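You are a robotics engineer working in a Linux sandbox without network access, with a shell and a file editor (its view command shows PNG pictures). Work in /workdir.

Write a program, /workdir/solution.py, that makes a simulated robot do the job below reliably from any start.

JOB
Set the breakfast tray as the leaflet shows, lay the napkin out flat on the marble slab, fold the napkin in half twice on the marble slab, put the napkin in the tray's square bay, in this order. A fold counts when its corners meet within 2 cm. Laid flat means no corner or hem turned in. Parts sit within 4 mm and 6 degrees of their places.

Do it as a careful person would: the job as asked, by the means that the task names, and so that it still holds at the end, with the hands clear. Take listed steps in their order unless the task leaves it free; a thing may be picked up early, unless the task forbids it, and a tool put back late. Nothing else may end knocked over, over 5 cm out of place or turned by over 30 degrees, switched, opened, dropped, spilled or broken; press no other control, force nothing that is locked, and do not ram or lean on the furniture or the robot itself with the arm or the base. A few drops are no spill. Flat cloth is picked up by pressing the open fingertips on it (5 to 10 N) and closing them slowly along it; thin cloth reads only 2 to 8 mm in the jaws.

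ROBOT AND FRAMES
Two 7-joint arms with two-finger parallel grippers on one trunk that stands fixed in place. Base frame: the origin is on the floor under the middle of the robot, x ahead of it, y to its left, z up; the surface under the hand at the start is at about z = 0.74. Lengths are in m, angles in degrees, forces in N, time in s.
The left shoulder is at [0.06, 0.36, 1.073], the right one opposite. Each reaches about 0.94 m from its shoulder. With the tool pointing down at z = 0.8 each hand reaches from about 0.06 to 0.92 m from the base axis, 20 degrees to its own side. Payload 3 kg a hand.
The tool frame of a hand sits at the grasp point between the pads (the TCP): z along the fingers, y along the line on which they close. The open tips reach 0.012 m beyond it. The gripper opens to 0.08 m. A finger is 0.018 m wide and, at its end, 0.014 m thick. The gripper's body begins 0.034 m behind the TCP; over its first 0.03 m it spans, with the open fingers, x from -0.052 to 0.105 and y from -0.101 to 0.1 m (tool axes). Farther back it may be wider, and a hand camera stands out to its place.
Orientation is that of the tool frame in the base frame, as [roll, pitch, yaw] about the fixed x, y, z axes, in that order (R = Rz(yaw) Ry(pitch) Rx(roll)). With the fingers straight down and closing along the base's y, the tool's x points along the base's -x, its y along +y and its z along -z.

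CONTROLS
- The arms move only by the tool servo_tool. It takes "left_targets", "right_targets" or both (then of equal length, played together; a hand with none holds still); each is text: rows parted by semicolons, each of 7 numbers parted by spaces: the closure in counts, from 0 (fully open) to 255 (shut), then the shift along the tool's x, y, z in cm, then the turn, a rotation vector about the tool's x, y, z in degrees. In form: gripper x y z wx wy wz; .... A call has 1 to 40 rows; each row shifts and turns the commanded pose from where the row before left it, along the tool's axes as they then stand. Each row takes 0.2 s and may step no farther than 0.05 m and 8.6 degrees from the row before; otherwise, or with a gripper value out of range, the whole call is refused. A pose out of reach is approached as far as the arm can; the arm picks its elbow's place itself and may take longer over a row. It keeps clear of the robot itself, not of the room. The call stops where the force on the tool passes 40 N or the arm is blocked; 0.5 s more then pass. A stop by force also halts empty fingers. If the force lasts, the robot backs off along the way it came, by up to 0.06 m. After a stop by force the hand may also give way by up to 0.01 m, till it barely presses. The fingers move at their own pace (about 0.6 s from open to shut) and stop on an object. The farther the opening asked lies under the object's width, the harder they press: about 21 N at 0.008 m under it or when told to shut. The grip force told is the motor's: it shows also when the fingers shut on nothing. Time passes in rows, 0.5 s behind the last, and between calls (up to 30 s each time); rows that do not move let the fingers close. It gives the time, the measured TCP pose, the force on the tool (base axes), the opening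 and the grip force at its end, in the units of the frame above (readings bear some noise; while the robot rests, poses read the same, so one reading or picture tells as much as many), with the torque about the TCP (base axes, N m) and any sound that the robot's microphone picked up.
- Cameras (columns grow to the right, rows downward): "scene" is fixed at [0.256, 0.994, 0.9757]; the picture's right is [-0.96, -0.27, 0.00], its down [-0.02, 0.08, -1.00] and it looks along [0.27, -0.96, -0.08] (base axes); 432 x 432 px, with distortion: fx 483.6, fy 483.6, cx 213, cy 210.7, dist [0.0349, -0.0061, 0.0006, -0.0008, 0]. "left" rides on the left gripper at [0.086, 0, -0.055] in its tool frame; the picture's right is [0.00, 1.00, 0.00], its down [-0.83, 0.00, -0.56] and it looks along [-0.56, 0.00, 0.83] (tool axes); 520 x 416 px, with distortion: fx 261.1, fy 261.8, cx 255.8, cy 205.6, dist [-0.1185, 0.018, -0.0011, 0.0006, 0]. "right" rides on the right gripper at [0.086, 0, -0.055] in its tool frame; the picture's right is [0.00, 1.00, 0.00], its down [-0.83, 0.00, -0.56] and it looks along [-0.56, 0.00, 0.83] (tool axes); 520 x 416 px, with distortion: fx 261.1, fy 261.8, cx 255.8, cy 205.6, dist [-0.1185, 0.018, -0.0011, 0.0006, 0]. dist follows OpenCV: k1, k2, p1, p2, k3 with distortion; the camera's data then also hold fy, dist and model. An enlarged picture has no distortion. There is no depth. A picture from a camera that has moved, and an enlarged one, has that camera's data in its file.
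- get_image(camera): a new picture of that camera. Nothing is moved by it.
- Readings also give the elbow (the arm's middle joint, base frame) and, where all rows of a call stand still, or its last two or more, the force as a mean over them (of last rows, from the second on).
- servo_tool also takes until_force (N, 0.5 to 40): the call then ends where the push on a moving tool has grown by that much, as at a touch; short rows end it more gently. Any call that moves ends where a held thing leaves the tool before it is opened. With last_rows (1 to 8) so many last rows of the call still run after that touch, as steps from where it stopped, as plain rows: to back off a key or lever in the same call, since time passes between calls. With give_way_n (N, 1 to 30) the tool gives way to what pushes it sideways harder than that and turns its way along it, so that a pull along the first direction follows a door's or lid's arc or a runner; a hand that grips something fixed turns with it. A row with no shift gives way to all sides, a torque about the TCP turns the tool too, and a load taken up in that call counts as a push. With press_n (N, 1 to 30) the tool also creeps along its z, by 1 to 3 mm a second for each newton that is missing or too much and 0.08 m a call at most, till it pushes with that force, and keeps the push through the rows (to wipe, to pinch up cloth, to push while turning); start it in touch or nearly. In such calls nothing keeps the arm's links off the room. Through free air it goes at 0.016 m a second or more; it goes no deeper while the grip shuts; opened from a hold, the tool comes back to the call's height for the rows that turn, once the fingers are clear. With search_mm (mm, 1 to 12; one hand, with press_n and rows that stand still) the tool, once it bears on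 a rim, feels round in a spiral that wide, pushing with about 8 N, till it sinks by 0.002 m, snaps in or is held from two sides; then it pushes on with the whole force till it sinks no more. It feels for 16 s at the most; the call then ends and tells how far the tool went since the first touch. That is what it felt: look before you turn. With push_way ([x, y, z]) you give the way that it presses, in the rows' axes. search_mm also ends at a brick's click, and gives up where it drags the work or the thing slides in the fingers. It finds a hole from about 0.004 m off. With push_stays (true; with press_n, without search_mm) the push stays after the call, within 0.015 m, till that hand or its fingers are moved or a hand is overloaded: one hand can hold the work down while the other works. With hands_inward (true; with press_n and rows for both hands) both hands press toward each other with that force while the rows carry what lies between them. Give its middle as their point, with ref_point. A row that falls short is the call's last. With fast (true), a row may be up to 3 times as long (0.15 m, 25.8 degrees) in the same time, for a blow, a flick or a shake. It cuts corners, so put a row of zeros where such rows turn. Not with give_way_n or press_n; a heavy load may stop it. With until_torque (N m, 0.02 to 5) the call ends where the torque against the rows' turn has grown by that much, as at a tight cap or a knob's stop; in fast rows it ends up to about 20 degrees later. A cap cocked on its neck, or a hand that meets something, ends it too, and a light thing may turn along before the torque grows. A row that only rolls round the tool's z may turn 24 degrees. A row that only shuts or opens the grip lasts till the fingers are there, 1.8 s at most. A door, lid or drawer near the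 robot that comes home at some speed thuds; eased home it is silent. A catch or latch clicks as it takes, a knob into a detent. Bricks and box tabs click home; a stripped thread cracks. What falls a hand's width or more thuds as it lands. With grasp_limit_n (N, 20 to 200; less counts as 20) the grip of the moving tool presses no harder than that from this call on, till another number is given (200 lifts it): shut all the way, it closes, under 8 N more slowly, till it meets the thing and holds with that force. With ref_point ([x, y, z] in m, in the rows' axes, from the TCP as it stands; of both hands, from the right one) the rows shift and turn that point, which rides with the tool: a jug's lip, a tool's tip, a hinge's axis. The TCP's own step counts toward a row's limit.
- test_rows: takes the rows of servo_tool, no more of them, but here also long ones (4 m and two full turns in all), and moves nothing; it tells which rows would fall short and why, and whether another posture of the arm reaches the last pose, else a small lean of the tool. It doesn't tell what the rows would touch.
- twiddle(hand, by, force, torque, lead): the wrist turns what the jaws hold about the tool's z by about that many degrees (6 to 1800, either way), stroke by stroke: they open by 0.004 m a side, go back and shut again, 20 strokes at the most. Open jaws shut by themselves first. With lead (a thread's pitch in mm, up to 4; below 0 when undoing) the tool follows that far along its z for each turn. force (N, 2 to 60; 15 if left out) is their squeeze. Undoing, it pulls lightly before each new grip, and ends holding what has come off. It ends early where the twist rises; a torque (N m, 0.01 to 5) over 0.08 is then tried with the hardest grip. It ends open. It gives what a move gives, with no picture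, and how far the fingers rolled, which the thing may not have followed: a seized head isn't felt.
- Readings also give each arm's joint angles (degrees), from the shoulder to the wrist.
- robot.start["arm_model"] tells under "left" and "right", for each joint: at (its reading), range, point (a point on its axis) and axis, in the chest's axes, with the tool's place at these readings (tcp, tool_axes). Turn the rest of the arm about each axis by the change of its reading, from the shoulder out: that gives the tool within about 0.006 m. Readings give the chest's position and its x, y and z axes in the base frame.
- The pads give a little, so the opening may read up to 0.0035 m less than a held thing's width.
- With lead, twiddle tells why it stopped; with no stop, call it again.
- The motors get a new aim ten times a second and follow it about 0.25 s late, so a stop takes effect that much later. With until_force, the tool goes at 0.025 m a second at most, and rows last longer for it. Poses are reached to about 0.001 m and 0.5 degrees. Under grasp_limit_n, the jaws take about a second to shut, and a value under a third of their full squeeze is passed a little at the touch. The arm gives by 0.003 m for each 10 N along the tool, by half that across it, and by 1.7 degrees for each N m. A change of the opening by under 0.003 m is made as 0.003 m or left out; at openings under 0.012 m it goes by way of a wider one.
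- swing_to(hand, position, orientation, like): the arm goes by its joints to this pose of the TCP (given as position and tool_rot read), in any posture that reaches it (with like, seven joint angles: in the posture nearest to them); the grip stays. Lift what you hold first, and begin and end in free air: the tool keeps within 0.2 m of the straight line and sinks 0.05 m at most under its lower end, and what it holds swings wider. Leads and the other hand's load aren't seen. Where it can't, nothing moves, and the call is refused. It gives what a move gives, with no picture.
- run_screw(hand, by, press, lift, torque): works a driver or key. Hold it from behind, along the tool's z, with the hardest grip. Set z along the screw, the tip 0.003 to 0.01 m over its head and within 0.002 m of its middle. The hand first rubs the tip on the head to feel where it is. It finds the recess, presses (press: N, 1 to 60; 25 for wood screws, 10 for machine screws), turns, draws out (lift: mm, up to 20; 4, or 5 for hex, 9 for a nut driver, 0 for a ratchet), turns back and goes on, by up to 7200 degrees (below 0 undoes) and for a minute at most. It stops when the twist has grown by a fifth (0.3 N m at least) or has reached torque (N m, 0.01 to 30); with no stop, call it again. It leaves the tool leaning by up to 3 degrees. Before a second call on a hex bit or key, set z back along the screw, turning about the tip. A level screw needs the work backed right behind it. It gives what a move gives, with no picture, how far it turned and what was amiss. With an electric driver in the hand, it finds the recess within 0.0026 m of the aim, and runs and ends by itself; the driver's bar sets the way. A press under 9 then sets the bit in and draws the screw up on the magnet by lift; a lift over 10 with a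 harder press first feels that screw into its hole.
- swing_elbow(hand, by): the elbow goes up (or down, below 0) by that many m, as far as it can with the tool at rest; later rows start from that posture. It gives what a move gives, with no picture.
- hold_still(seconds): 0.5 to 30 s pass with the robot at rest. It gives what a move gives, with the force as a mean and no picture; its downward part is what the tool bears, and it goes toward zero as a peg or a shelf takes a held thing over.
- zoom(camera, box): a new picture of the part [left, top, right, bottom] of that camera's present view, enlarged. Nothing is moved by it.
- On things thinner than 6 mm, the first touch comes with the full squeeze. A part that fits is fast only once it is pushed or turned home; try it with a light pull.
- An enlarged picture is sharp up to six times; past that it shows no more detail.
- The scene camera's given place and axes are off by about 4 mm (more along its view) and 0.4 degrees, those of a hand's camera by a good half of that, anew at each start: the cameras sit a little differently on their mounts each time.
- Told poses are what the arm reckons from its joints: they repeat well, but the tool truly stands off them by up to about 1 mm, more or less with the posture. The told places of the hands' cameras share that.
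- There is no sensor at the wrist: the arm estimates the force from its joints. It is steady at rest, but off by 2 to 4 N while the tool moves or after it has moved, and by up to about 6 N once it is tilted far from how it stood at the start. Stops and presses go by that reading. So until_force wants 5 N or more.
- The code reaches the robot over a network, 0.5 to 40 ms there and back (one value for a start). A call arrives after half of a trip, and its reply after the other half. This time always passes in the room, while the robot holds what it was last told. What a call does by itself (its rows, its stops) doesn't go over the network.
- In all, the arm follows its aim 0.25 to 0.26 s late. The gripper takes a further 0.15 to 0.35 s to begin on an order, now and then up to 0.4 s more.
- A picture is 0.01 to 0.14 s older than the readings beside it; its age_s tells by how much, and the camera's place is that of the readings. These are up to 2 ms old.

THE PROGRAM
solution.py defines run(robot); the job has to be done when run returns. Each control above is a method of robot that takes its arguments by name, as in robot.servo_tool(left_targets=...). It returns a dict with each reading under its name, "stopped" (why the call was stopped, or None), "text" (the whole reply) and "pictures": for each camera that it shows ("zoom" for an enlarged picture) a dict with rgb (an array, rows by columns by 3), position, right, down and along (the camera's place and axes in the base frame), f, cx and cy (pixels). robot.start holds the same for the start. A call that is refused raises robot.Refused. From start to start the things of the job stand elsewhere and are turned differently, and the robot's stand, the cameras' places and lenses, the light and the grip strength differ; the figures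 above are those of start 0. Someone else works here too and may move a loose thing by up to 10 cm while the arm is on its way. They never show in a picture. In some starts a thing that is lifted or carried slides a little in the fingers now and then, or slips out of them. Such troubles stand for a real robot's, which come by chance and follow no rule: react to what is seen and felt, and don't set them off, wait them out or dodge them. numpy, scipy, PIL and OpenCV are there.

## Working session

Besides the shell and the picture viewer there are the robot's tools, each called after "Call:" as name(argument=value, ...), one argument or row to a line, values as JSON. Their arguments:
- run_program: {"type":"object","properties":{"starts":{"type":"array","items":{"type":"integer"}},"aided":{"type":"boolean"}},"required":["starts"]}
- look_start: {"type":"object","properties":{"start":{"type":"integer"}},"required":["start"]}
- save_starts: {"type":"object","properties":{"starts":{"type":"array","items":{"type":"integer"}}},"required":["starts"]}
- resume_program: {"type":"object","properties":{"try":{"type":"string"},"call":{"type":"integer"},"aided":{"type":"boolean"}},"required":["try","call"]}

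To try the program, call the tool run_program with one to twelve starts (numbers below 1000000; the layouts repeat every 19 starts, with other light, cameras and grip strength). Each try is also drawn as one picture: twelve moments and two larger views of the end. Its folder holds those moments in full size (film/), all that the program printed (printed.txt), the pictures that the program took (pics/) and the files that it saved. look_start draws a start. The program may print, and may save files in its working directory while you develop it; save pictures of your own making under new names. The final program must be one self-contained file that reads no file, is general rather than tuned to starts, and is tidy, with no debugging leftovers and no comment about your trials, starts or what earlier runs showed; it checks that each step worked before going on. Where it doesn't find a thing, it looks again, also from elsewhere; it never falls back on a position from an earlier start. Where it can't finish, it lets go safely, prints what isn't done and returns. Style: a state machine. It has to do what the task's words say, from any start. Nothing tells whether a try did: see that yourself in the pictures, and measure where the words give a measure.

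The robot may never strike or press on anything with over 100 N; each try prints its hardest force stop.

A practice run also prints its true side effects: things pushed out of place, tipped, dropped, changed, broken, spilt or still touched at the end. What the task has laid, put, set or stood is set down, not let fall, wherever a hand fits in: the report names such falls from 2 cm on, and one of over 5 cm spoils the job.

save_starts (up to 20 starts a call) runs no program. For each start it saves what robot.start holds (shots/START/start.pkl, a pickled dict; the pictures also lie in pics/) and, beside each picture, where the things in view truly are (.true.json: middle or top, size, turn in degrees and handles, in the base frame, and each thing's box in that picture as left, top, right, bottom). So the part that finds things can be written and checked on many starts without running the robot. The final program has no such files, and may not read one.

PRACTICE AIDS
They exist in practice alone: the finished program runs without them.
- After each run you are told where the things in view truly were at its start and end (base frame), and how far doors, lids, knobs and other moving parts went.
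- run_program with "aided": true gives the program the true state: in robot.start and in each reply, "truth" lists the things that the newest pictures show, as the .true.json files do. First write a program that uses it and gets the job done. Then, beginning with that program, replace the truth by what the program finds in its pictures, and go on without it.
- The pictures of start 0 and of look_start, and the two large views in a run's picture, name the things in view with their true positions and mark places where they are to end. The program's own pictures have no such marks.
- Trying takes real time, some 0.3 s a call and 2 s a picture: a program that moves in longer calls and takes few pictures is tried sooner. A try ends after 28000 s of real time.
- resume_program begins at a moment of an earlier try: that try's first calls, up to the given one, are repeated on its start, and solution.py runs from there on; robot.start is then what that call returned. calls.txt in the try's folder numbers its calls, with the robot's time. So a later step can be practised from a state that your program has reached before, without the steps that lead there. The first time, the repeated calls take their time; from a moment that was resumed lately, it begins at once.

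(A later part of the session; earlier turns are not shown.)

View /workdir/view/a.png

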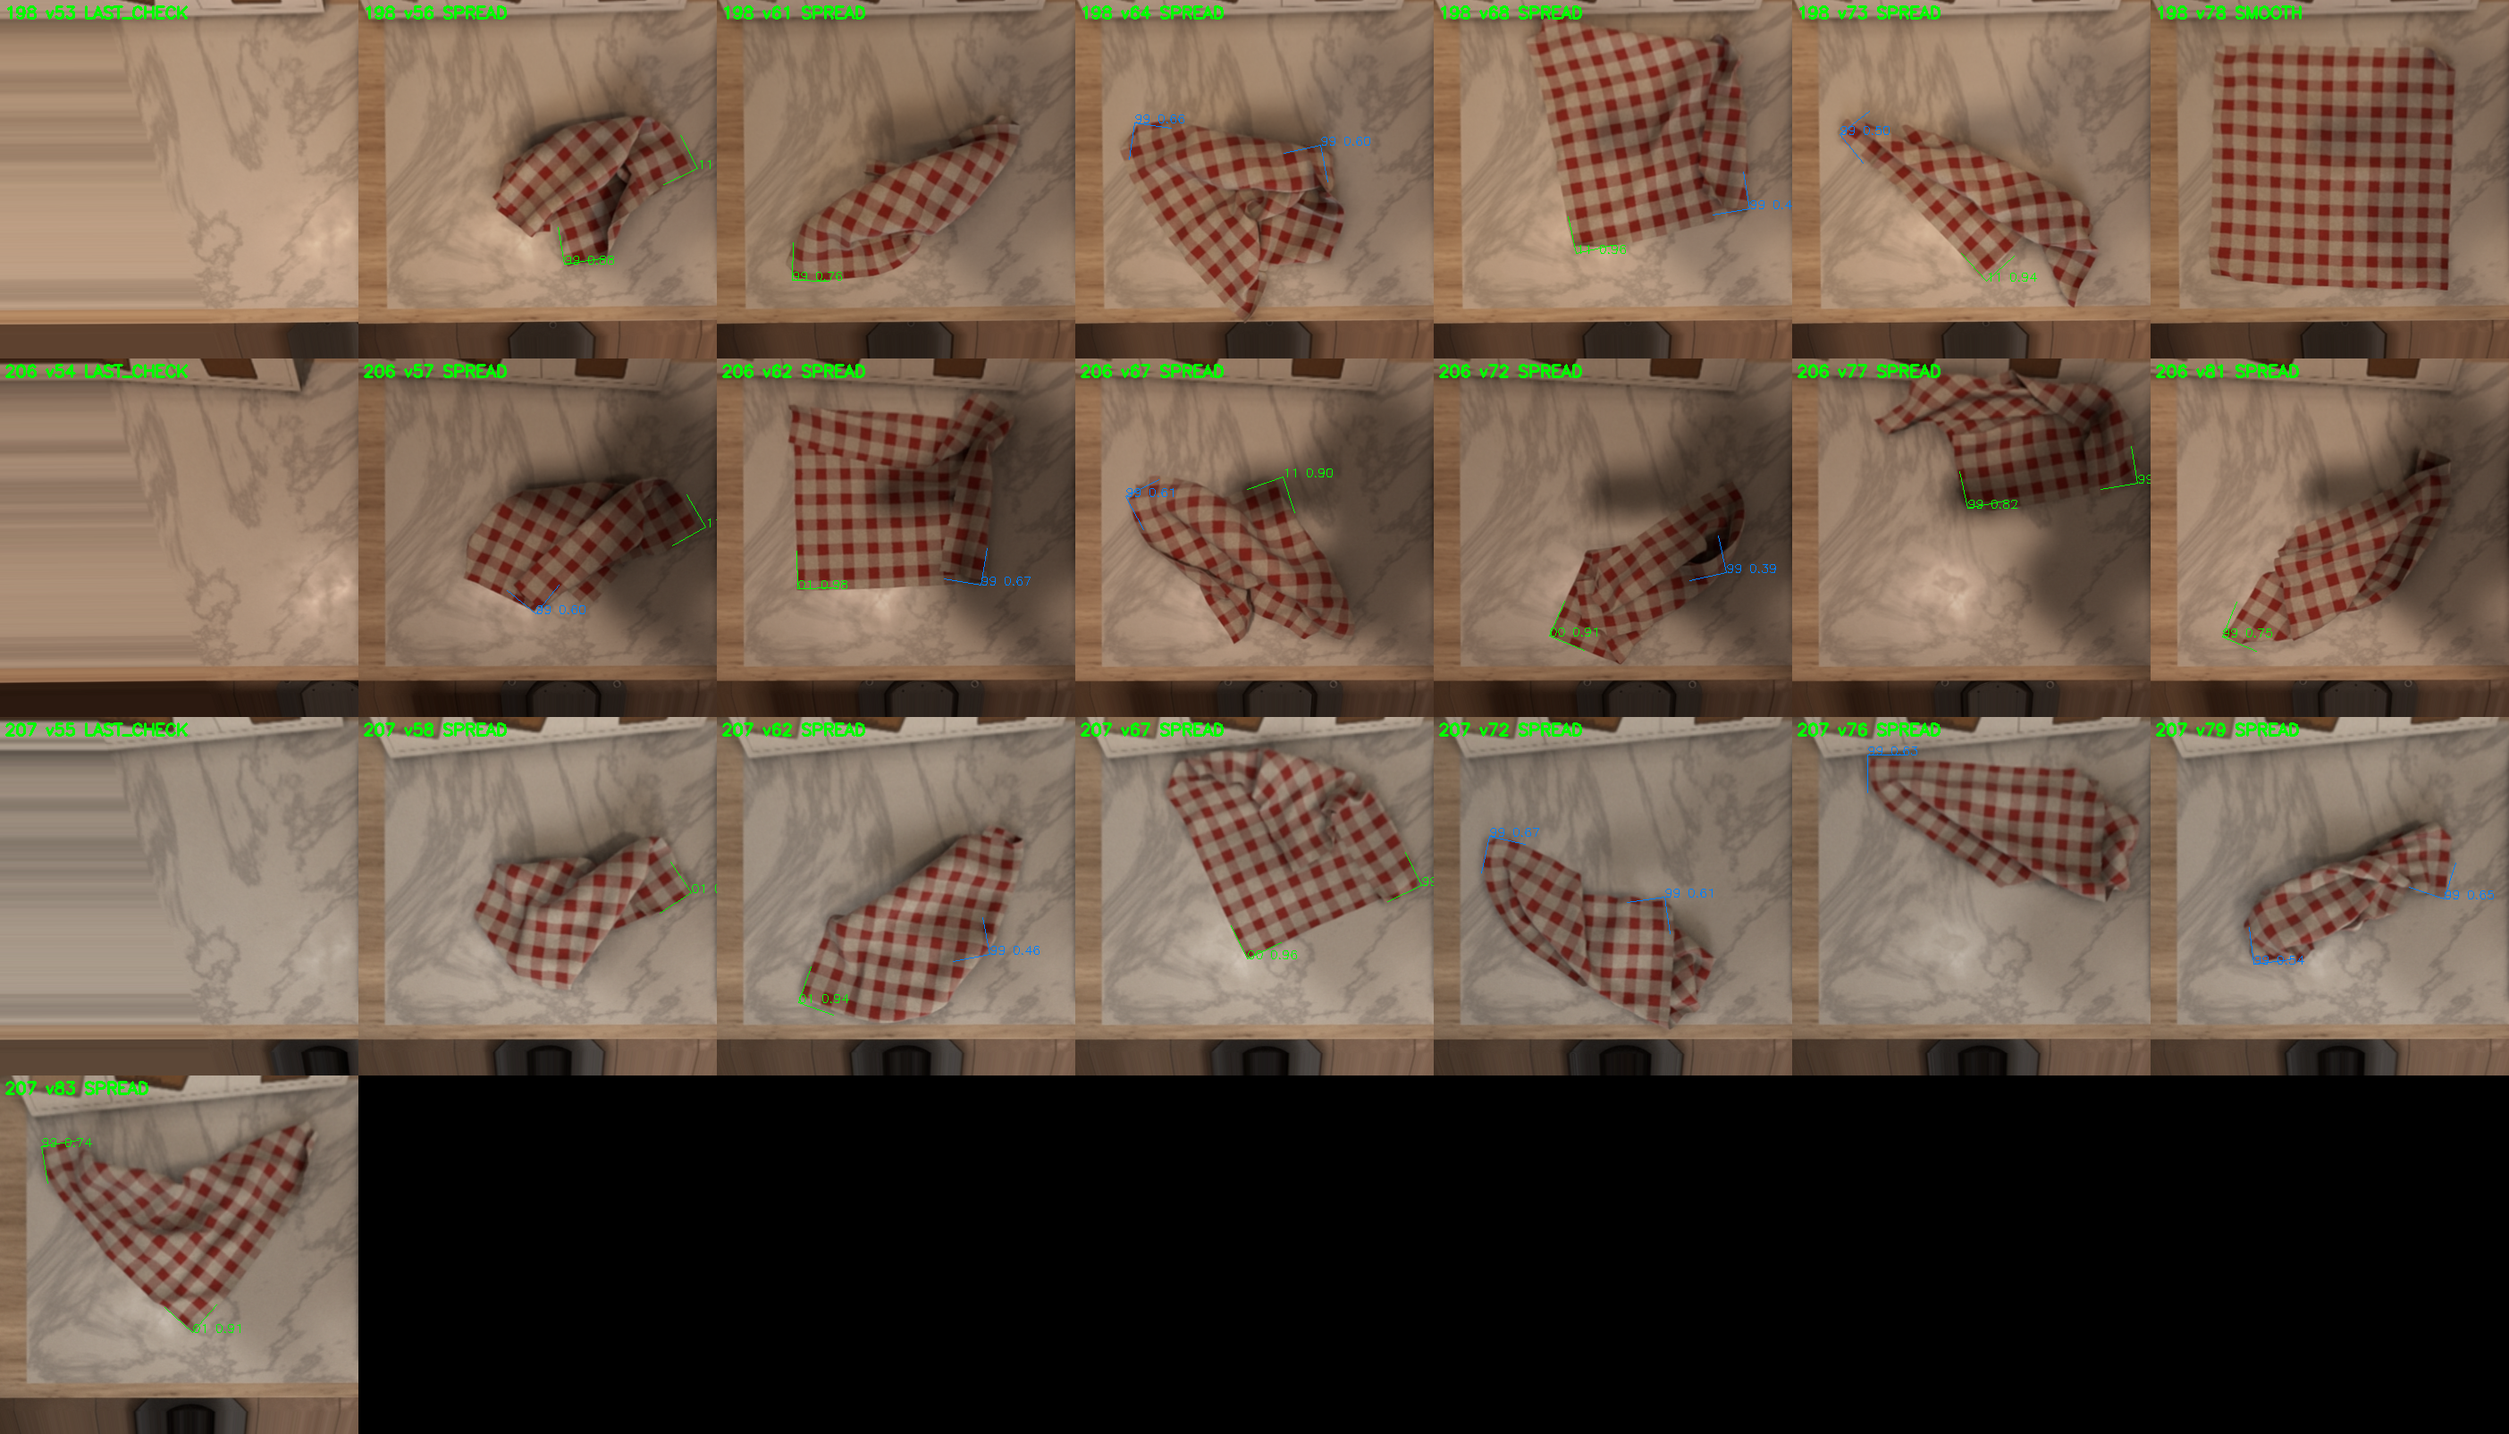

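```bash
cd /workdir; cat src/10_base.py
```

```text
"""Sets the breakfast tray, lays the napkin flat, folds it twice and puts it in the tray's bay."""
import collections
import contextlib
import copy
import enum
import itertools

import cv2
import numpy as np
from scipy import ndimage, optimize
from scipy.spatial.transform import Rotation

TABLE = 0.74
UP = np.array([0.0, 0.0, 1.0])
HANDS = ("left", "right")
SIDE = {"left": 1, "right": -1}
OTHER = {"left": "right", "right": "left"}
SHOULDER = {"left": np.array([0.06, 0.36]), "right": np.array([0.06, -0.36])}
WRIST_RANGE = {"left": (-195, 105), "right": (-105, 195)}
OPEN = 0.08
TIP = 0.012
CAMERA_AT = np.array([0.0855, 0.0, -0.054])
CAMERA_PITCH = 34.0


class Trouble(Exception):
    """A step did not work out."""


# ---------------------------------------------------------------- geometry

def unit(degrees):
    a = np.radians(degrees)
    return np.stack([np.cos(a), np.sin(a)], -1)


def bearing(v):
    v = np.asarray(v)
    return np.degrees(np.arctan2(v[..., 1], v[..., 0]))


def wrap(degrees, period=360.0):
    return (degrees + period / 2) % period - period / 2


def norm(v):
    return np.linalg.norm(v, axis=-1)


def lift(xy, z):
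    xy = np.asarray(xy, float)[..., :2]
    return np.concatenate([xy, np.broadcast_to(z, xy.shape[:-1])[..., None]], -1)


def to_world(frame, points):
    """Points given in a planar frame (x, y, heading) as points of the base frame."""
    points = np.array(points, float)
    points[..., :2] = frame[:2] + points[..., :1] * unit(frame[2]) + points[..., 1:2] * unit(frame[2] + 90)
    return points


def to_frame(frame, points):
    points = np.array(points, float)
    d = points[..., :2] - frame[:2]
    points[..., :2] = np.stack([d @ unit(frame[2]), d @ unit(frame[2] + 90)], -1)
    return points


def turned(v, about, degrees):
    return Rotation.from_rotvec(np.multiply(about, degrees), degrees=True).apply(v)


def pose(xy, z, yaw, pitch=0.0, lean=(0.0, 0.0)):
    """A tool pose as (x, y, z, yaw, tilt about x, tilt about y).

    Yaw is the way the camera faces. Pitch tilts the wrist that way, about the closing line; lean tilts it
    toward a direction of the base frame, by the vector's length in degrees.
    """
    toward = pitch * unit(yaw) + lean
    return np.array([xy[0], xy[1], z, yaw, -toward[1], toward[0]], float)


def shifted(p, dx=0.0, dy=0.0, dz=0.0):
    return p + [dx, dy, dz, 0, 0, 0]


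def at_height(p, z):
    return shifted(p, dz=z - p[2])


def axes(p):
    tilt = Rotation.from_rotvec([p[4], p[5], 0], degrees=True)
    return (tilt * Rotation.from_euler("z", p[3], degrees=True)).as_matrix() @ np.diag([-1.0, 1.0, -1.0])


def pose_from(position, rot, near_yaw):
    matrix = Rotation.from_euler("xyz", rot, degrees=True).as_matrix()
    up = -matrix[:, 2]
    axis = np.cross([0, 0, 1], up)
    tilt = axis / max(norm(axis), 1e-9) * np.arccos(np.clip(up[2], -1, 1))
    yaw = bearing(-(Rotation.from_rotvec(-tilt).as_matrix() @ matrix)[:, 0])
    return np.array([*position, near_yaw + wrap(yaw - near_yaw), *np.degrees(tilt[:2])])


def viewpoint(target, distance, yaw, slant=0.0):
    """The pose whose camera looks at a table point from that far, slanted from straight down."""
    p = pose((0, 0), 0, yaw, CAMERA_PITCH - slant)
    back = np.array([*(-np.sin(np.radians(slant)) * unit(yaw)), np.cos(np.radians(slant))])
    p[:3] = lift(target, TABLE) + distance * back - axes(p) @ CAMERA_AT
    return p


def wrist_allows(hand, p):
    low, high = WRIST_RANGE[hand]
    return low <= p[3] - bearing(p[:2] - SHOULDER[hand]) <= high


# ---------------------------------------------------------------- pictures

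def box_points(x, y, z):
    return np.array([[a, b, c] for a in x for b in y for c in z])


class View:
    """A picture of a hand camera with its place, corrected by that camera's calibration.

    Its tones are the logs of red over green and of green over blue, both zero on marble, and of the brightness.
    """

    def __init__(self, picture, tool, opening, correction, white):
        self.rgb, self.white = picture["rgb"], white
        self.size = np.array(self.rgb.shape[1::-1])
        self.focal = np.array([picture["f"], picture.get("fy", picture["f"])])
        self.middle = np.array([picture["cx"], picture["cy"]])
        self.dist = np.array(picture.get("dist", np.zeros(5)), float)
        self.told_position = np.array(picture["position"], float)
        self.told_axes = np.array([picture["right"], picture["down"], picture["along"]], float).T
        self.tool, self.opening, self.floor = tool, opening, 0.0
        self.correct(correction)
        self.free = self._unhidden()
        log = np.log(cv2.GaussianBlur(self.rgb.astype(np.float32), (0, 0), 0.9) + 8)
        red, green, blue = np.moveaxis(log, -1, 0)
        self.tones = np.float32(np.stack([red - green - white[0], green - blue - white[1], log.mean(-1)], -1))

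    def correct(self, correction):
        """Applies a shift and a turn of the camera on its mount, and a shift in the base frame."""
        self.correction = correction
        self.position = self.told_position + self.told_axes @ correction[:3] + correction[6:]
        self.axes = self.told_axes @ Rotation.from_rotvec(correction[3:6]).as_matrix()

    def project(self, points):
        d = np.float32((np.asarray(points) - self.position) @ self.axes)
        depth = np.maximum(d[..., 2], 1e-3)
        x, y = np.clip(d[..., 0] / depth, -2, 2), np.clip(d[..., 1] / depth, -2, 2)
        k1, k2, p1, p2, _ = self.dist.tolist()
        r2 = x * x + y * y
        k = 1 + k1 * r2 + k2 * r2 * r2
        bent = [x * k + 2 * p1 * x * y + p2 * (r2 + 2 * x * x), y * k + p1 * (r2 + 2 * y * y) + 2 * p2 * x * y]
        return np.stack(bent, -1) * self.focal + self.middle

    def ground(self, pixels, z=TABLE):
        """Where the rays of these pixels meet the level z."""
        flat = ((np.asarray(pixels, float) - self.middle) / self.focal).reshape(-1, 1, 2)
        rays = lift(cv2.undistortPoints(flat, np.eye(3), self.dist)[:, 0], 1.0) @ self.axes.T
        return (self.position + rays * ((z - self.position[2]) / rays[:, 2:]))[:, :2]

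    def _unhidden(self):
        """The pixels that the hand's own fingers and body leave free."""
        free = np.ones(self.rgb.shape[:2], np.uint8)
        gap = self.opening / 2
        blocks = [box_points((-0.03, 0.022), (y, y + 0.04), (-0.04, -0.032)) for y in np.arange(-0.1, 0.09, 0.04)]
        for s in (-1, 1):
            pad = box_points((-0.011, 0.011), (s * (gap - 0.002), s * (gap + 0.016)), (-0.009, 0.014))
            root = box_points((-0.012, 0.012), (s * (gap + 0.004), s * (gap + 0.028)), (-0.04, -0.026))
            blocks += [pad, np.vstack([pad[::2], root])]
        for block in blocks:
            self._hide(free, self.tool[:3] + block @ axes(self.tool).T)
        free[[0, -1]] = free[:, [0, -1]] = 0
        return free

    def _hide(self, free, points):
        cv2.fillConvexPoly(free, cv2.convexHull(np.round(self.project(points)).astype(np.int32)), 0)

    def behind(self, bodies, floor=0.0):
        """The same view without what lies under the floor, or what these bodies, each given by its points, cover."""
        view = copy.copy(self)
        view.free, view.floor = self.free.copy(), floor
        for points in bodies:
            self._hide(view.free, points)
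        return view

    def sample(self, image, pixels, border=cv2.BORDER_REPLICATE):
        flat = np.asarray(pixels, np.float32).reshape(-1, 2)
        padded = np.pad(flat, ((0, -len(flat) % 512), (0, 0))).reshape(-1, 512, 2)
        values = cv2.remap(image, padded, None, cv2.INTER_LINEAR, borderMode=border)
        return values.reshape(-1, *image.shape[2:])[:len(flat)].reshape(*pixels.shape[:-1], *image.shape[2:])

    def sees(self, pixels):
        return self.sample(self.free, pixels, cv2.BORDER_CONSTANT) > 0

    def tones_at(self, points):
        """The tones at these points, and which of the points are in sight."""
        pixels = self.project(points)
        return self.sample(self.tones, pixels), self.sees(pixels) & (points[..., 2] > self.floor)

    def contrast(self, points, normals, reach, sharp=False):
        """How plainly an edge shows across each point, from 0 to 1, and which of the points are in sight.

        With sharp, what goes on changing outside the edge, as in soft shade or in print, does not count.
        """
        weights = np.float32([2.5, 2.0, 1.0])
        (inner, seen), (outer, seen_too) = (self.tones_at(points + s * reach * normals) for s in (-1, 1))
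        step = norm((inner - outer) * weights)
        noise = norm((self.tones_at(points + 3 * reach * normals)[0] - outer) * weights) if sharp else 0.0
        return (step - noise) / (step + noise + 0.15), seen & seen_too


def make_grid(low, high, step):
    x, y = (np.arange(a, b + step / 2, step) for a, b in zip(low, high))
    return np.stack(np.meshgrid(x, y, indexing="ij"), -1)


# ---------------------------------------------------------------- the arms

def counts(opening):
    return int(round(np.clip(255 * (1 - opening / OPEN), 0, 255)))


class Arms:
    """Moves the hands to poses of the base frame and takes their pictures."""

    def __init__(self, robot):
        self.robot = robot
        self.reading = robot.start
        self.aim = {hand: np.zeros(6) for hand in HANDS}
        self.aim = {hand: self.measured(hand) for hand in HANDS}
        self.closure = {hand: counts(self.opening(hand)) for hand in HANDS}
        self.correction = {hand: np.zeros(9) for hand in HANDS}
        self.white = {hand: np.array([0.11, 0.12]) for hand in HANDS}
        self.lens = {}

    def measured(self, hand):
        return pose_from(self.reading[hand + "_position"], self.reading[hand + "_tool_rot"], self.aim[hand][3])

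    def opening(self, hand):
        return self.reading[hand + "_grip_width"]

    def force(self, hand):
        return np.array(self.reading.get(hand + "_mean force", self.reading[hand + "_force"]))

    def _track(self, paths, step, turn):
        """The poses, row by row, that take each hand through its waypoints in step with the other."""
        tracks = {hand: [self.aim[hand]] for hand in paths}
        for goals in zip(*paths.values()):
            spans = [goal - track[-1] for goal, track in zip(goals, tracks.values())]
            n = max(max(norm(s[:3]) / step, np.hypot(s[3], norm(s[4:])) * 1.15 / turn) for s in spans)
            n = max(1, int(np.ceil(n - 1e-6)))
            for span, track in zip(spans, tracks.values()):
                start = track[-1]
                track += [start + span * (i + 1) / n for i in range(n)]
        return tracks

    def _rows(self, hand, track, closure=None):
        """The rows of a track, in the course of which the fingers go evenly to the closure, if one is given."""
        rows = []
        closures = np.linspace(self.closure[hand], self.closure[hand] if closure is None else closure, len(track))
        for a, b, fingers in zip(track, track[1:], closures[1:]):
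            shift = axes(a).T @ (b[:3] - a[:3]) * 100
            turn = Rotation.from_matrix(axes(a).T @ axes(b)).as_rotvec(degrees=True)
            rows.append(f"{fingers:.0f} " + " ".join(f"{v:.4f}" for v in (*shift, *turn)))
        return rows

    def _servo(self, rows, **options):
        self.reading = self.robot.servo_tool(**{h + "_targets": ";".join(r) for h, r in rows.items()}, **options)
        if "40 N" in (self.reading["stopped"] or ""): print("HARD", self.reading["clock"], options, self.reading["stopped"][:150])  #dev
        return self.reading["stopped"]

    def move_both(self, paths, step=0.045, turn=8.4, settle=0, **options):
        """Runs the waypoints of one hand or both. Tells why the move ended early, or None."""
        tracks = self._track(paths, step, turn)
        tracks = {hand: track + [track[-1]] * settle for hand, track in tracks.items()}
        for first in range(0, len(next(iter(tracks.values()))) - 1, 40):
            part = {hand: track[first:first + 41] for hand, track in tracks.items()}
            stopped = self._servo({hand: self._rows(hand, track) for hand, track in part.items()}, **options)
            for hand, track in part.items():
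                self.aim[hand] = track[-1]
                miss = self.measured(hand) - track[-1]
                if stopped or norm(miss[:3]) > 0.003 or norm(miss[3:]) > 1.5:
                    self.aim[hand] = self.measured(hand)
                if not stopped and (norm(miss[:3]) > 0.012 or norm(miss[3:]) > 5):
                    stopped = "fell short"
                    print("SHORT", hand, miss, track[-1], [l for l in self.reading["text"].split("\n") if "reach" in l or hand + "_joint" in l])  #dev
            if stopped:
                return stopped
        return None

    def move(self, hand, *waypoints, **options):
        return self.move_both({hand: waypoints}, **options)

    def twist(self, hand):
        """How far the upper arm or the forearm is rolled out of the arm's upright plane."""
        return np.abs(self.reading[hand + "_joint angles"])[[2, 4]].max()

    def raise_elbow(self, hand):
        if self.twist(hand) > 25:
            print("  elbow", hand, self.reading[hand + "_joint angles"], self.reading["clock"], end=" ")  #dev
            with contextlib.suppress(self.robot.Refused):
                self.reading = self.robot.swing_elbow(hand=hand, by=0.2)
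            print("->", self.reading[hand + "_joint angles"], self.reading["clock"], np.round((self.measured(hand) - self.aim[hand]) * [1000, 1000, 1000, 1, 1, 1], 1))  #dev

    def swing(self, hand, goal, roll=0.0):
        """Goes to the goal by the joints, into the posture with the elbow upright and the forearm rolled that far."""
        rot = Rotation.from_matrix(axes(goal)).as_euler("xyz", degrees=True)
        s, aside = SIDE[hand], float(bearing(goal[:2] - SHOULDER[hand]))
        like = [-s * aside, 0, 0, 145, roll, 40, s * (float(goal[3]) - aside) - roll]
        try:
            self.reading = self.robot.swing_to(hand=hand, position=goal[:3].tolist(), orientation=rot.tolist(), like=like)
        except self.robot.Refused as refusal:
            raise Trouble(f"the {hand} arm finds no way back") from refusal
        self.aim[hand] = goal.copy()
        self.aim[hand] = self.measured(hand)
        print("  SWING", hand, self.aim[hand], self.reading[hand + "_joint angles"])  #dev

    def home_in(self, hand, goal, tolerance=0.0006):
        """Takes out what a free hand's measured pose still lacks of the goal."""
        for _ in range(3):
            miss = goal - self.measured(hand)
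            if norm(miss[:3]) < tolerance and norm(miss[3:]) < 0.6:
                break
            if self.move(hand, self.aim[hand] + miss, settle=1):
                return
        self.aim[hand] = goal.copy()

    def reaches(self, paths):
        """Whether the arms can follow these waypoints from where they are."""
        if not all(wrist_allows(hand, p) for hand, path in paths.items() for p in path):
            return False
        tracks = self._track(paths, 0.15, 30)
        rows = {hand + "_targets": ";".join(self._rows(hand, track)) for hand, track in tracks.items()}
        try:
            return "fall short" not in self.robot.test_rows(**rows)["text"]
        except self.robot.Refused:
            return False

    def set_opening(self, hand, opening):
        """The opening that the next move goes to."""
        self.closure[hand] = counts(opening)

    def grip(self, hands, *openings, **options):
        """Takes the fingers of these hands through the openings while the arms stand still."""
        for hand in hands:
            self.set_opening(hand, openings[-1])
        return self._servo({hand: [f"{counts(w)} 0 0 0 0 0 0" for w in openings] for hand in hands}, **options)

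    def move_fingers(self, goals, opening, steps, **options):
        """Takes the fingers evenly to that opening while their hands move to the goals."""
        rows = {hand: self._rows(hand, np.linspace(self.aim[hand], goal, steps + 1), counts(opening))
                for hand, goal in goals.items()}
        for hand, goal in goals.items():
            self.set_opening(hand, opening)
            rows[hand] += self._rows(hand, [goal] * 3)
        stopped = self._servo(rows, **options)
        for hand, goal in goals.items():
            self.aim[hand] = self.measured(hand) if stopped or options else goal
        return stopped

    def look(self, hand):
        picture = self.robot.get_image(camera=hand)["pictures"][hand]
        return View(picture, self.measured(hand), self.opening(hand), self.correction[hand], self.white[hand])

    def zoom(self, hand, points):
        """An enlarged picture that takes in these points, as far as the camera sees them."""
        whole = self.lens.get(hand) or self.look(hand)
        self.lens[hand] = whole
        tool = self.measured(hand)
        in_tool = (np.reshape(points, (-1, 3)) - tool[:3]) @ axes(tool)
        pixels = whole.project(whole.tool[:3] + in_tool @ axes(whole.tool).T)
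        low, high = np.clip(pixels.min(0), 0, whole.size), np.clip(pixels.max(0), 0, whole.size)
        span = whole.size * np.clip(np.max((high - low) / whole.size), 0.17, 1.0)
        corner = np.clip((low + high - span) / 2, 0, whole.size - span)
        box = [int(v) for v in (*corner, *(corner + span))]
        picture = self.robot.zoom(camera=hand, box=box)["pictures"]["zoom"]
        return View(picture, tool, self.opening(hand), self.correction[hand], self.white[hand])
```

```bash
cd /workdir; cat src/40_room.py; sed -n 296,312p src/70_napkin.py; cat dev/ed.py
```

```text
# ---------------------------------------------------------------- the room and the way through it

def box_skin(x, y, z, gap=0.011):
    ticks = [np.linspace(*side, int(abs(side[1] - side[0]) / gap) + 2) for side in (x, y, z)]
    points = np.stack(np.meshgrid(*ticks, indexing="ij"), -1)
    inner = np.zeros(points.shape[:3], bool)
    inner[1:-1, 1:-1, 1:-1] = True
    return points[~inner]


PALM = np.concatenate([box_skin((-0.027, 0.027), (-0.102, 0.102), (-0.065, -0.034), 0.008),
                       box_skin((-0.033, 0.033), (-0.102, 0.102), (-0.11, -0.065)),
                       box_skin((-0.053, -0.027), (-0.018, 0.018), (-0.085, -0.046), 0.008),
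                       box_skin((0.075, 0.112), (-0.015, 0.015), (-0.09, -0.05), 0.008),
                       box_skin((0.03, 0.075), (-0.006, 0.006), (-0.1, -0.068)),
                       box_skin((-0.055, 0.055), (-0.095, 0.095), (-0.16, -0.11), 0.02),
                       box_skin((-0.06, 0.06), (-0.06, 0.06), (-0.28, -0.16), 0.02)])


def hand_points(opening):
    """The skin of a hand in its tool frame."""
    finger = np.concatenate([box_skin((-0.009, 0.009), (0, 0.015), (-0.01, TIP), 0.008),
                             box_skin((-0.011, 0.011), (0, 0.022), (-0.023, -0.01), 0.008),
                             box_skin((-0.012, 0.012), (0, 0.028), (-0.034, -0.023), 0.008)]) + [0, opening / 2, 0]
    return np.concatenate([PALM, finger, finger * [1, -1, 1]])


def arm_strain(hand, p):
    """Zero where the arm is at ease in this pose; it grows as the arm is stretched or folded, to 1 at its limit."""
    stretch = norm(p[:3] - 0.21 * axes(p)[:, 2] - lift(SHOULDER[hand], 1.073))
    folded = norm(p[:2] - 0.3 * axes(p)[:2, 2] - SHOULDER[hand])
    return max((stretch - 0.72) / 0.08, (0.38 - folded) / 0.13, 0.0)


class Room:
    """Where the things stand, and the heights that a hand has to stay above."""

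    CELL = 0.0025
    LOW, HIGH = np.array([0.1, -0.9]), np.array([1.15, 0.9])
    MARGINS = (0.003, 0.006, 0.01, 0.015, 0.022)
    WALL = 0.393

    def __init__(self):
        self.slab = self.tray = self.leaflet = None
        self.parts = {}
        self.napkin, self.napkin_height = np.zeros((0, 2)), 0.055
        self.busy_hand = np.zeros((0, 3))
        self.grid = make_grid(self.LOW, self.HIGH, self.CELL)
        self.relief = {}

    def on_slab(self, x=0.0, y=0.0):
        return to_world(self.slab, [x, y])

    def cells(self, points):
        index = np.round((points[..., :2] - self.LOW) / self.CELL).astype(int)
        return tuple(np.clip(index[..., i], 0, self.grid.shape[i] - 1) for i in (0, 1))

    def under_leaflet(self, points, margin=0.0):
        x, y = np.moveaxis(to_frame(self.leaflet, points[..., :2]), -1, 0)
        return (x > -margin) & (x < LEAFLET_DEPTH + margin) & (np.abs(y) < LEAFLET_WIDTH / 2 + margin)

    def chart(self, without=()):
        """Draws the heights anew, leaving out the named things."""
        top = np.full(self.grid.shape[:2], TABLE, np.float32)

        def raise_to(where, z):
            np.maximum(top, np.where(where, z, 0), out=top)

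        x, y = np.moveaxis(to_frame(self.slab, self.grid), -1, 0)
        beside = (y > 0.475) | (y < -0.49)
        raise_to(beside & (x > -0.2), TABLE + 0.075)
        raise_to(beside & (x > 0.1), np.minimum(TABLE + (x - 0.1) * 1.88, 1.01))
        x, y = np.moveaxis(to_frame(self.leaflet, self.grid), -1, 0)
        raise_to(self.under_leaflet(self.grid), TABLE + np.minimum(x / LEAFLET_RISE[0], LEAFLET_FACE) * LEAFLET_RISE[2])
        x, y = np.abs(np.moveaxis(to_frame(self.tray, self.grid), -1, 0))
        on_tray = (x < TRAY[0] / 2) & (y < TRAY[1] / 2)
        in_bay = np.abs(to_frame(self.tray, self.grid) - BAY).max(-1) < BAY_SIDE / 2
        raise_to(on_tray, np.where(in_bay, TRAY_FLOOR, DECK))
        raise_to(on_tray & (x > TRAY[0] / 2 - 0.01) & (y < 0.042), 0.773)
        if "napkin" not in without:
            cloth = np.zeros(top.shape, np.uint8)
            cloth[self.cells(self.napkin)] = 1
            raise_to(cv2.dilate(cloth, np.ones((3, 3))) > 0, TABLE + self.napkin_height)
        hand = np.zeros_like(top)
        np.maximum.at(hand, self.cells(self.busy_hand), self.busy_hand[:, 2])
        raise_to(True, cv2.morphologyEx(hand, cv2.MORPH_CLOSE, np.ones((9, 9))))
        for name, (foot, axis) in self.parts.items():
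            if name not in without:
                shape = SHAPES[name]
                along = np.linspace(0, shape.height, 12)
                for h, r in zip(along, shape.radius_at(along)):
                    centre = foot + axis * h
                    patch = tuple(slice(max(i - 13, 0), i + 14) for i in self.cells(centre))
                    disc = norm(self.grid[patch] - centre[:2]) < r + 0.001
                    top[patch] = np.maximum(top[patch], disc * (centre[2] + r * norm(axis[:2])))
        for margin in self.MARGINS:
            size = 2 * round(margin / self.CELL) + 1
            self.relief[margin] = cv2.dilate(top, cv2.getStructuringElement(cv2.MORPH_ELLIPSE, (size, size)))

    def headroom(self, p, skin, margin):
        """How far a hand's skin at this pose is above whatever lies within that margin of it."""
        points = p[:3] + skin @ axes(p).T
        return np.min(points[:, 2] - self.relief[margin][self.cells(points)])

    def off_wall(self, p, skin):
        return self.slab[0] + self.WALL - p[0] - np.max(skin @ axes(p)[0])

    def clearance(self, p, skin):
        """The widest of the margins that the hand keeps at this pose."""
        return next((m for m in self.MARGINS[::-1]
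                     if self.off_wall(p, skin) > m and self.headroom(p, skin, m) > min(m, 0.004)), 0.0)

    def routes(self, start, goal, skin, floor):
        """Ways from one pose to another that skim over everything, the lowest and shortest first."""
        middle = (start + goal) / 2
        vias = [[]] + [[np.append(self.on_slab(x, y), middle[2:])] for x in (-0.17, -0.08, 0.0, 0.08)
                       for y in to_frame(self.slab, middle[:2])[1] + np.array([-0.1, 0.0, 0.1])]
        vias += [[np.append(middle[:2], start[2:])], [np.append(middle[:2], goal[2:])]]
        found = []
        for via in vias:
            track = [start]
            for a, b in zip([start, *via], [*via, goal]):
                n = int(max(norm((b - a)[:2]) / 0.023, norm((b - a)[3:]) / 7)) + 1
                track += list(np.linspace(a, b, n + 1)[1:])
            track = np.array(track)
            gaps = [self.off_wall(p, skin) for p in track]
            if min(gaps) < min(0.015, gaps[0], gaps[-1]) - 0.001:
                continue
            need = np.array([p[2] - self.headroom(p, skin, 0.022) + 0.011 for p in track])
            need = ndimage.maximum_filter1d(np.maximum(need, floor), 3)
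            run = np.append(0, np.cumsum(norm(np.diff(track[:, :2], axis=0)) + 1e-4))
            need[[0, -1]] = np.maximum(need[[0, -1]], [start[2], goal[2]])
            track[:, 2] = np.max(need - 0.8 * np.abs(run - run[:, None]), 1)
            if floor > TABLE + 0.11:
                track[:, 2] = np.maximum(track[:, 2], np.linspace(start[2], goal[2], len(track)))
            cost = np.sum(track[:, 2] - floor + 0.012)
            found.append((cost, [track[0], *track, track[-1], goal] if track[0, 2] > start[2] + 0.004 else [*track[1:], goal]))
        return [path for _, path in sorted(found, key=lambda item: item[0])]


class Cell:
    """The arms in the room: moves that keep clear of things, and looks at them."""

    CRUISE = TABLE + 0.13

    def __init__(self, robot):
        self.arms, self.room = Arms(robot), Room()

    @staticmethod
    def parking(hand):
        return pose((0.42, 0.56 * SIDE[hand]), 1.07, 0)

    def travel(self, hand, goal, skin=None, floor=CRUISE):
        """Takes a hand to the goal over everything charted. False where the arm has no way there."""
        arms = self.arms
        if not wrist_allows(hand, goal):
            return False
        if skin is None:
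            skin = hand_points(max(arms.opening(hand), OPEN * (1 - arms.closure[hand] / 255)))
        for path in self.room.routes(arms.aim[hand], goal, skin, floor)[:4]:
            stride, highest = max(3, len(path) // 10), np.argmax([p[2] for p in path])
            if arms.reaches({hand: path[highest % stride:-1:stride] + [goal]}):
                stopped = arms.move(hand, *path, step=0.03, settle=2)
                if stopped:
                    raise Trouble(f"the {hand} hand was stopped on its way ({stopped})")
                arms.raise_elbow(hand)
                return True
        return False

    def park(self, hand):
        """Takes the hand out of the way and the arm to its usual posture."""
        arms, goal = self.arms, self.parking(hand)
        if norm((arms.aim[hand] - goal)[:3]) > 0.02:
            self.room.chart()
            if not self.travel(hand, goal):
                x, y, z, yaw = arms.aim[hand][:4]
                arms.move(hand, at_height(arms.aim[hand], max(z, TABLE + 0.1)), pose((max(x, 0.4), y), 1.05, yaw))
                arms.swing(hand, goal)
            elif arms.twist(hand) > 30:
                arms.swing(hand, goal)

    @contextlib.contextmanager
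    def keeping_off(self, hand):
        """Charts that hand for as long as the other one works beside it."""
        p = self.arms.aim[hand]
        self.room.busy_hand = p[:3] + hand_points(0) @ axes(p).T
        self.room.chart()
        try:
            yield
        finally:
            self.room.busy_hand = np.zeros((0, 3))
            self.room.chart()

    def view(self, hand, target, distance, yaw, slant):
        """A picture of the target from about that direction, or None where the arm cannot get there."""
        self.park(OTHER[hand])
        self.arms.set_opening(hand, OPEN)
        for nearer, flatter, turn in ((1, 0, 0), (1, 12, 0), (0.85, 20, 0), (0.85, 12, 25), (0.85, 12, -25)):
            p = viewpoint(target, distance * nearer, yaw + turn, slant + flatter)
            if self.room.clearance(p, hand_points(OPEN)) > 0.02 and self.travel(hand, p):
                return self.arms.look(hand)
        return None

    def views(self, hand, *spots):
        """Pictures of slab places, each given as x, y, distance, yaw and slant."""
        views = [self.view(hand, self.room.on_slab(x, y), *way) for x, y, *way in spots]
        return [view for view in views if view]
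    def slide(self, start, goal, floor=TABLE, yaw=0.0):
        """Presses the open fingers on the napkin at one frame and slides it to the other.

        The cloth lags a little behind the fingers, so they go that much farther, and never by a short way.
        """
        arms, hand = self.arms, "right"
        turn = 1.04 * (goal[2] - start[2])
        direct = norm((goal - start)[:2]) > 0.025 or self.folds != 2 or floor > TABLE
        via = start[:2] if direct else goal[:2] + 0.025 * unit(self.room.slab[2])
        beyond = goal[:2] + 0.003 * unit(bearing(goal[:2] - via))
        first = pose(start, floor + TIP, yaw - turn / 2)
        arms.set_opening(hand, 0.07)
        if not self.cell.travel(hand, at_height(first, HOVER)):
            raise Trouble("the hand cannot get over the napkin")
        self.touch(hand, first)
        z = arms.aim[hand][2]
        stopped = arms.move(hand, pose(via, z, first[3]), pose(beyond, z, yaw + turn / 2), step=0.008, turn=4, press_n=4, settle=1)
def sub(f,a,b,n=1):
    f='/workdir/src/'+f
    s=open(f).read(); assert a in s,(f,a); open(f,'w').write(s.replace(a,b,n))
def between(f,a,b,new):
    f='/workdir/src/'+f
    s=open(f).read(); i=s.index(a); j=s.index(b,i) if b else len(s); open(f,'w').write(s[:i]+new+s[j:])
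```

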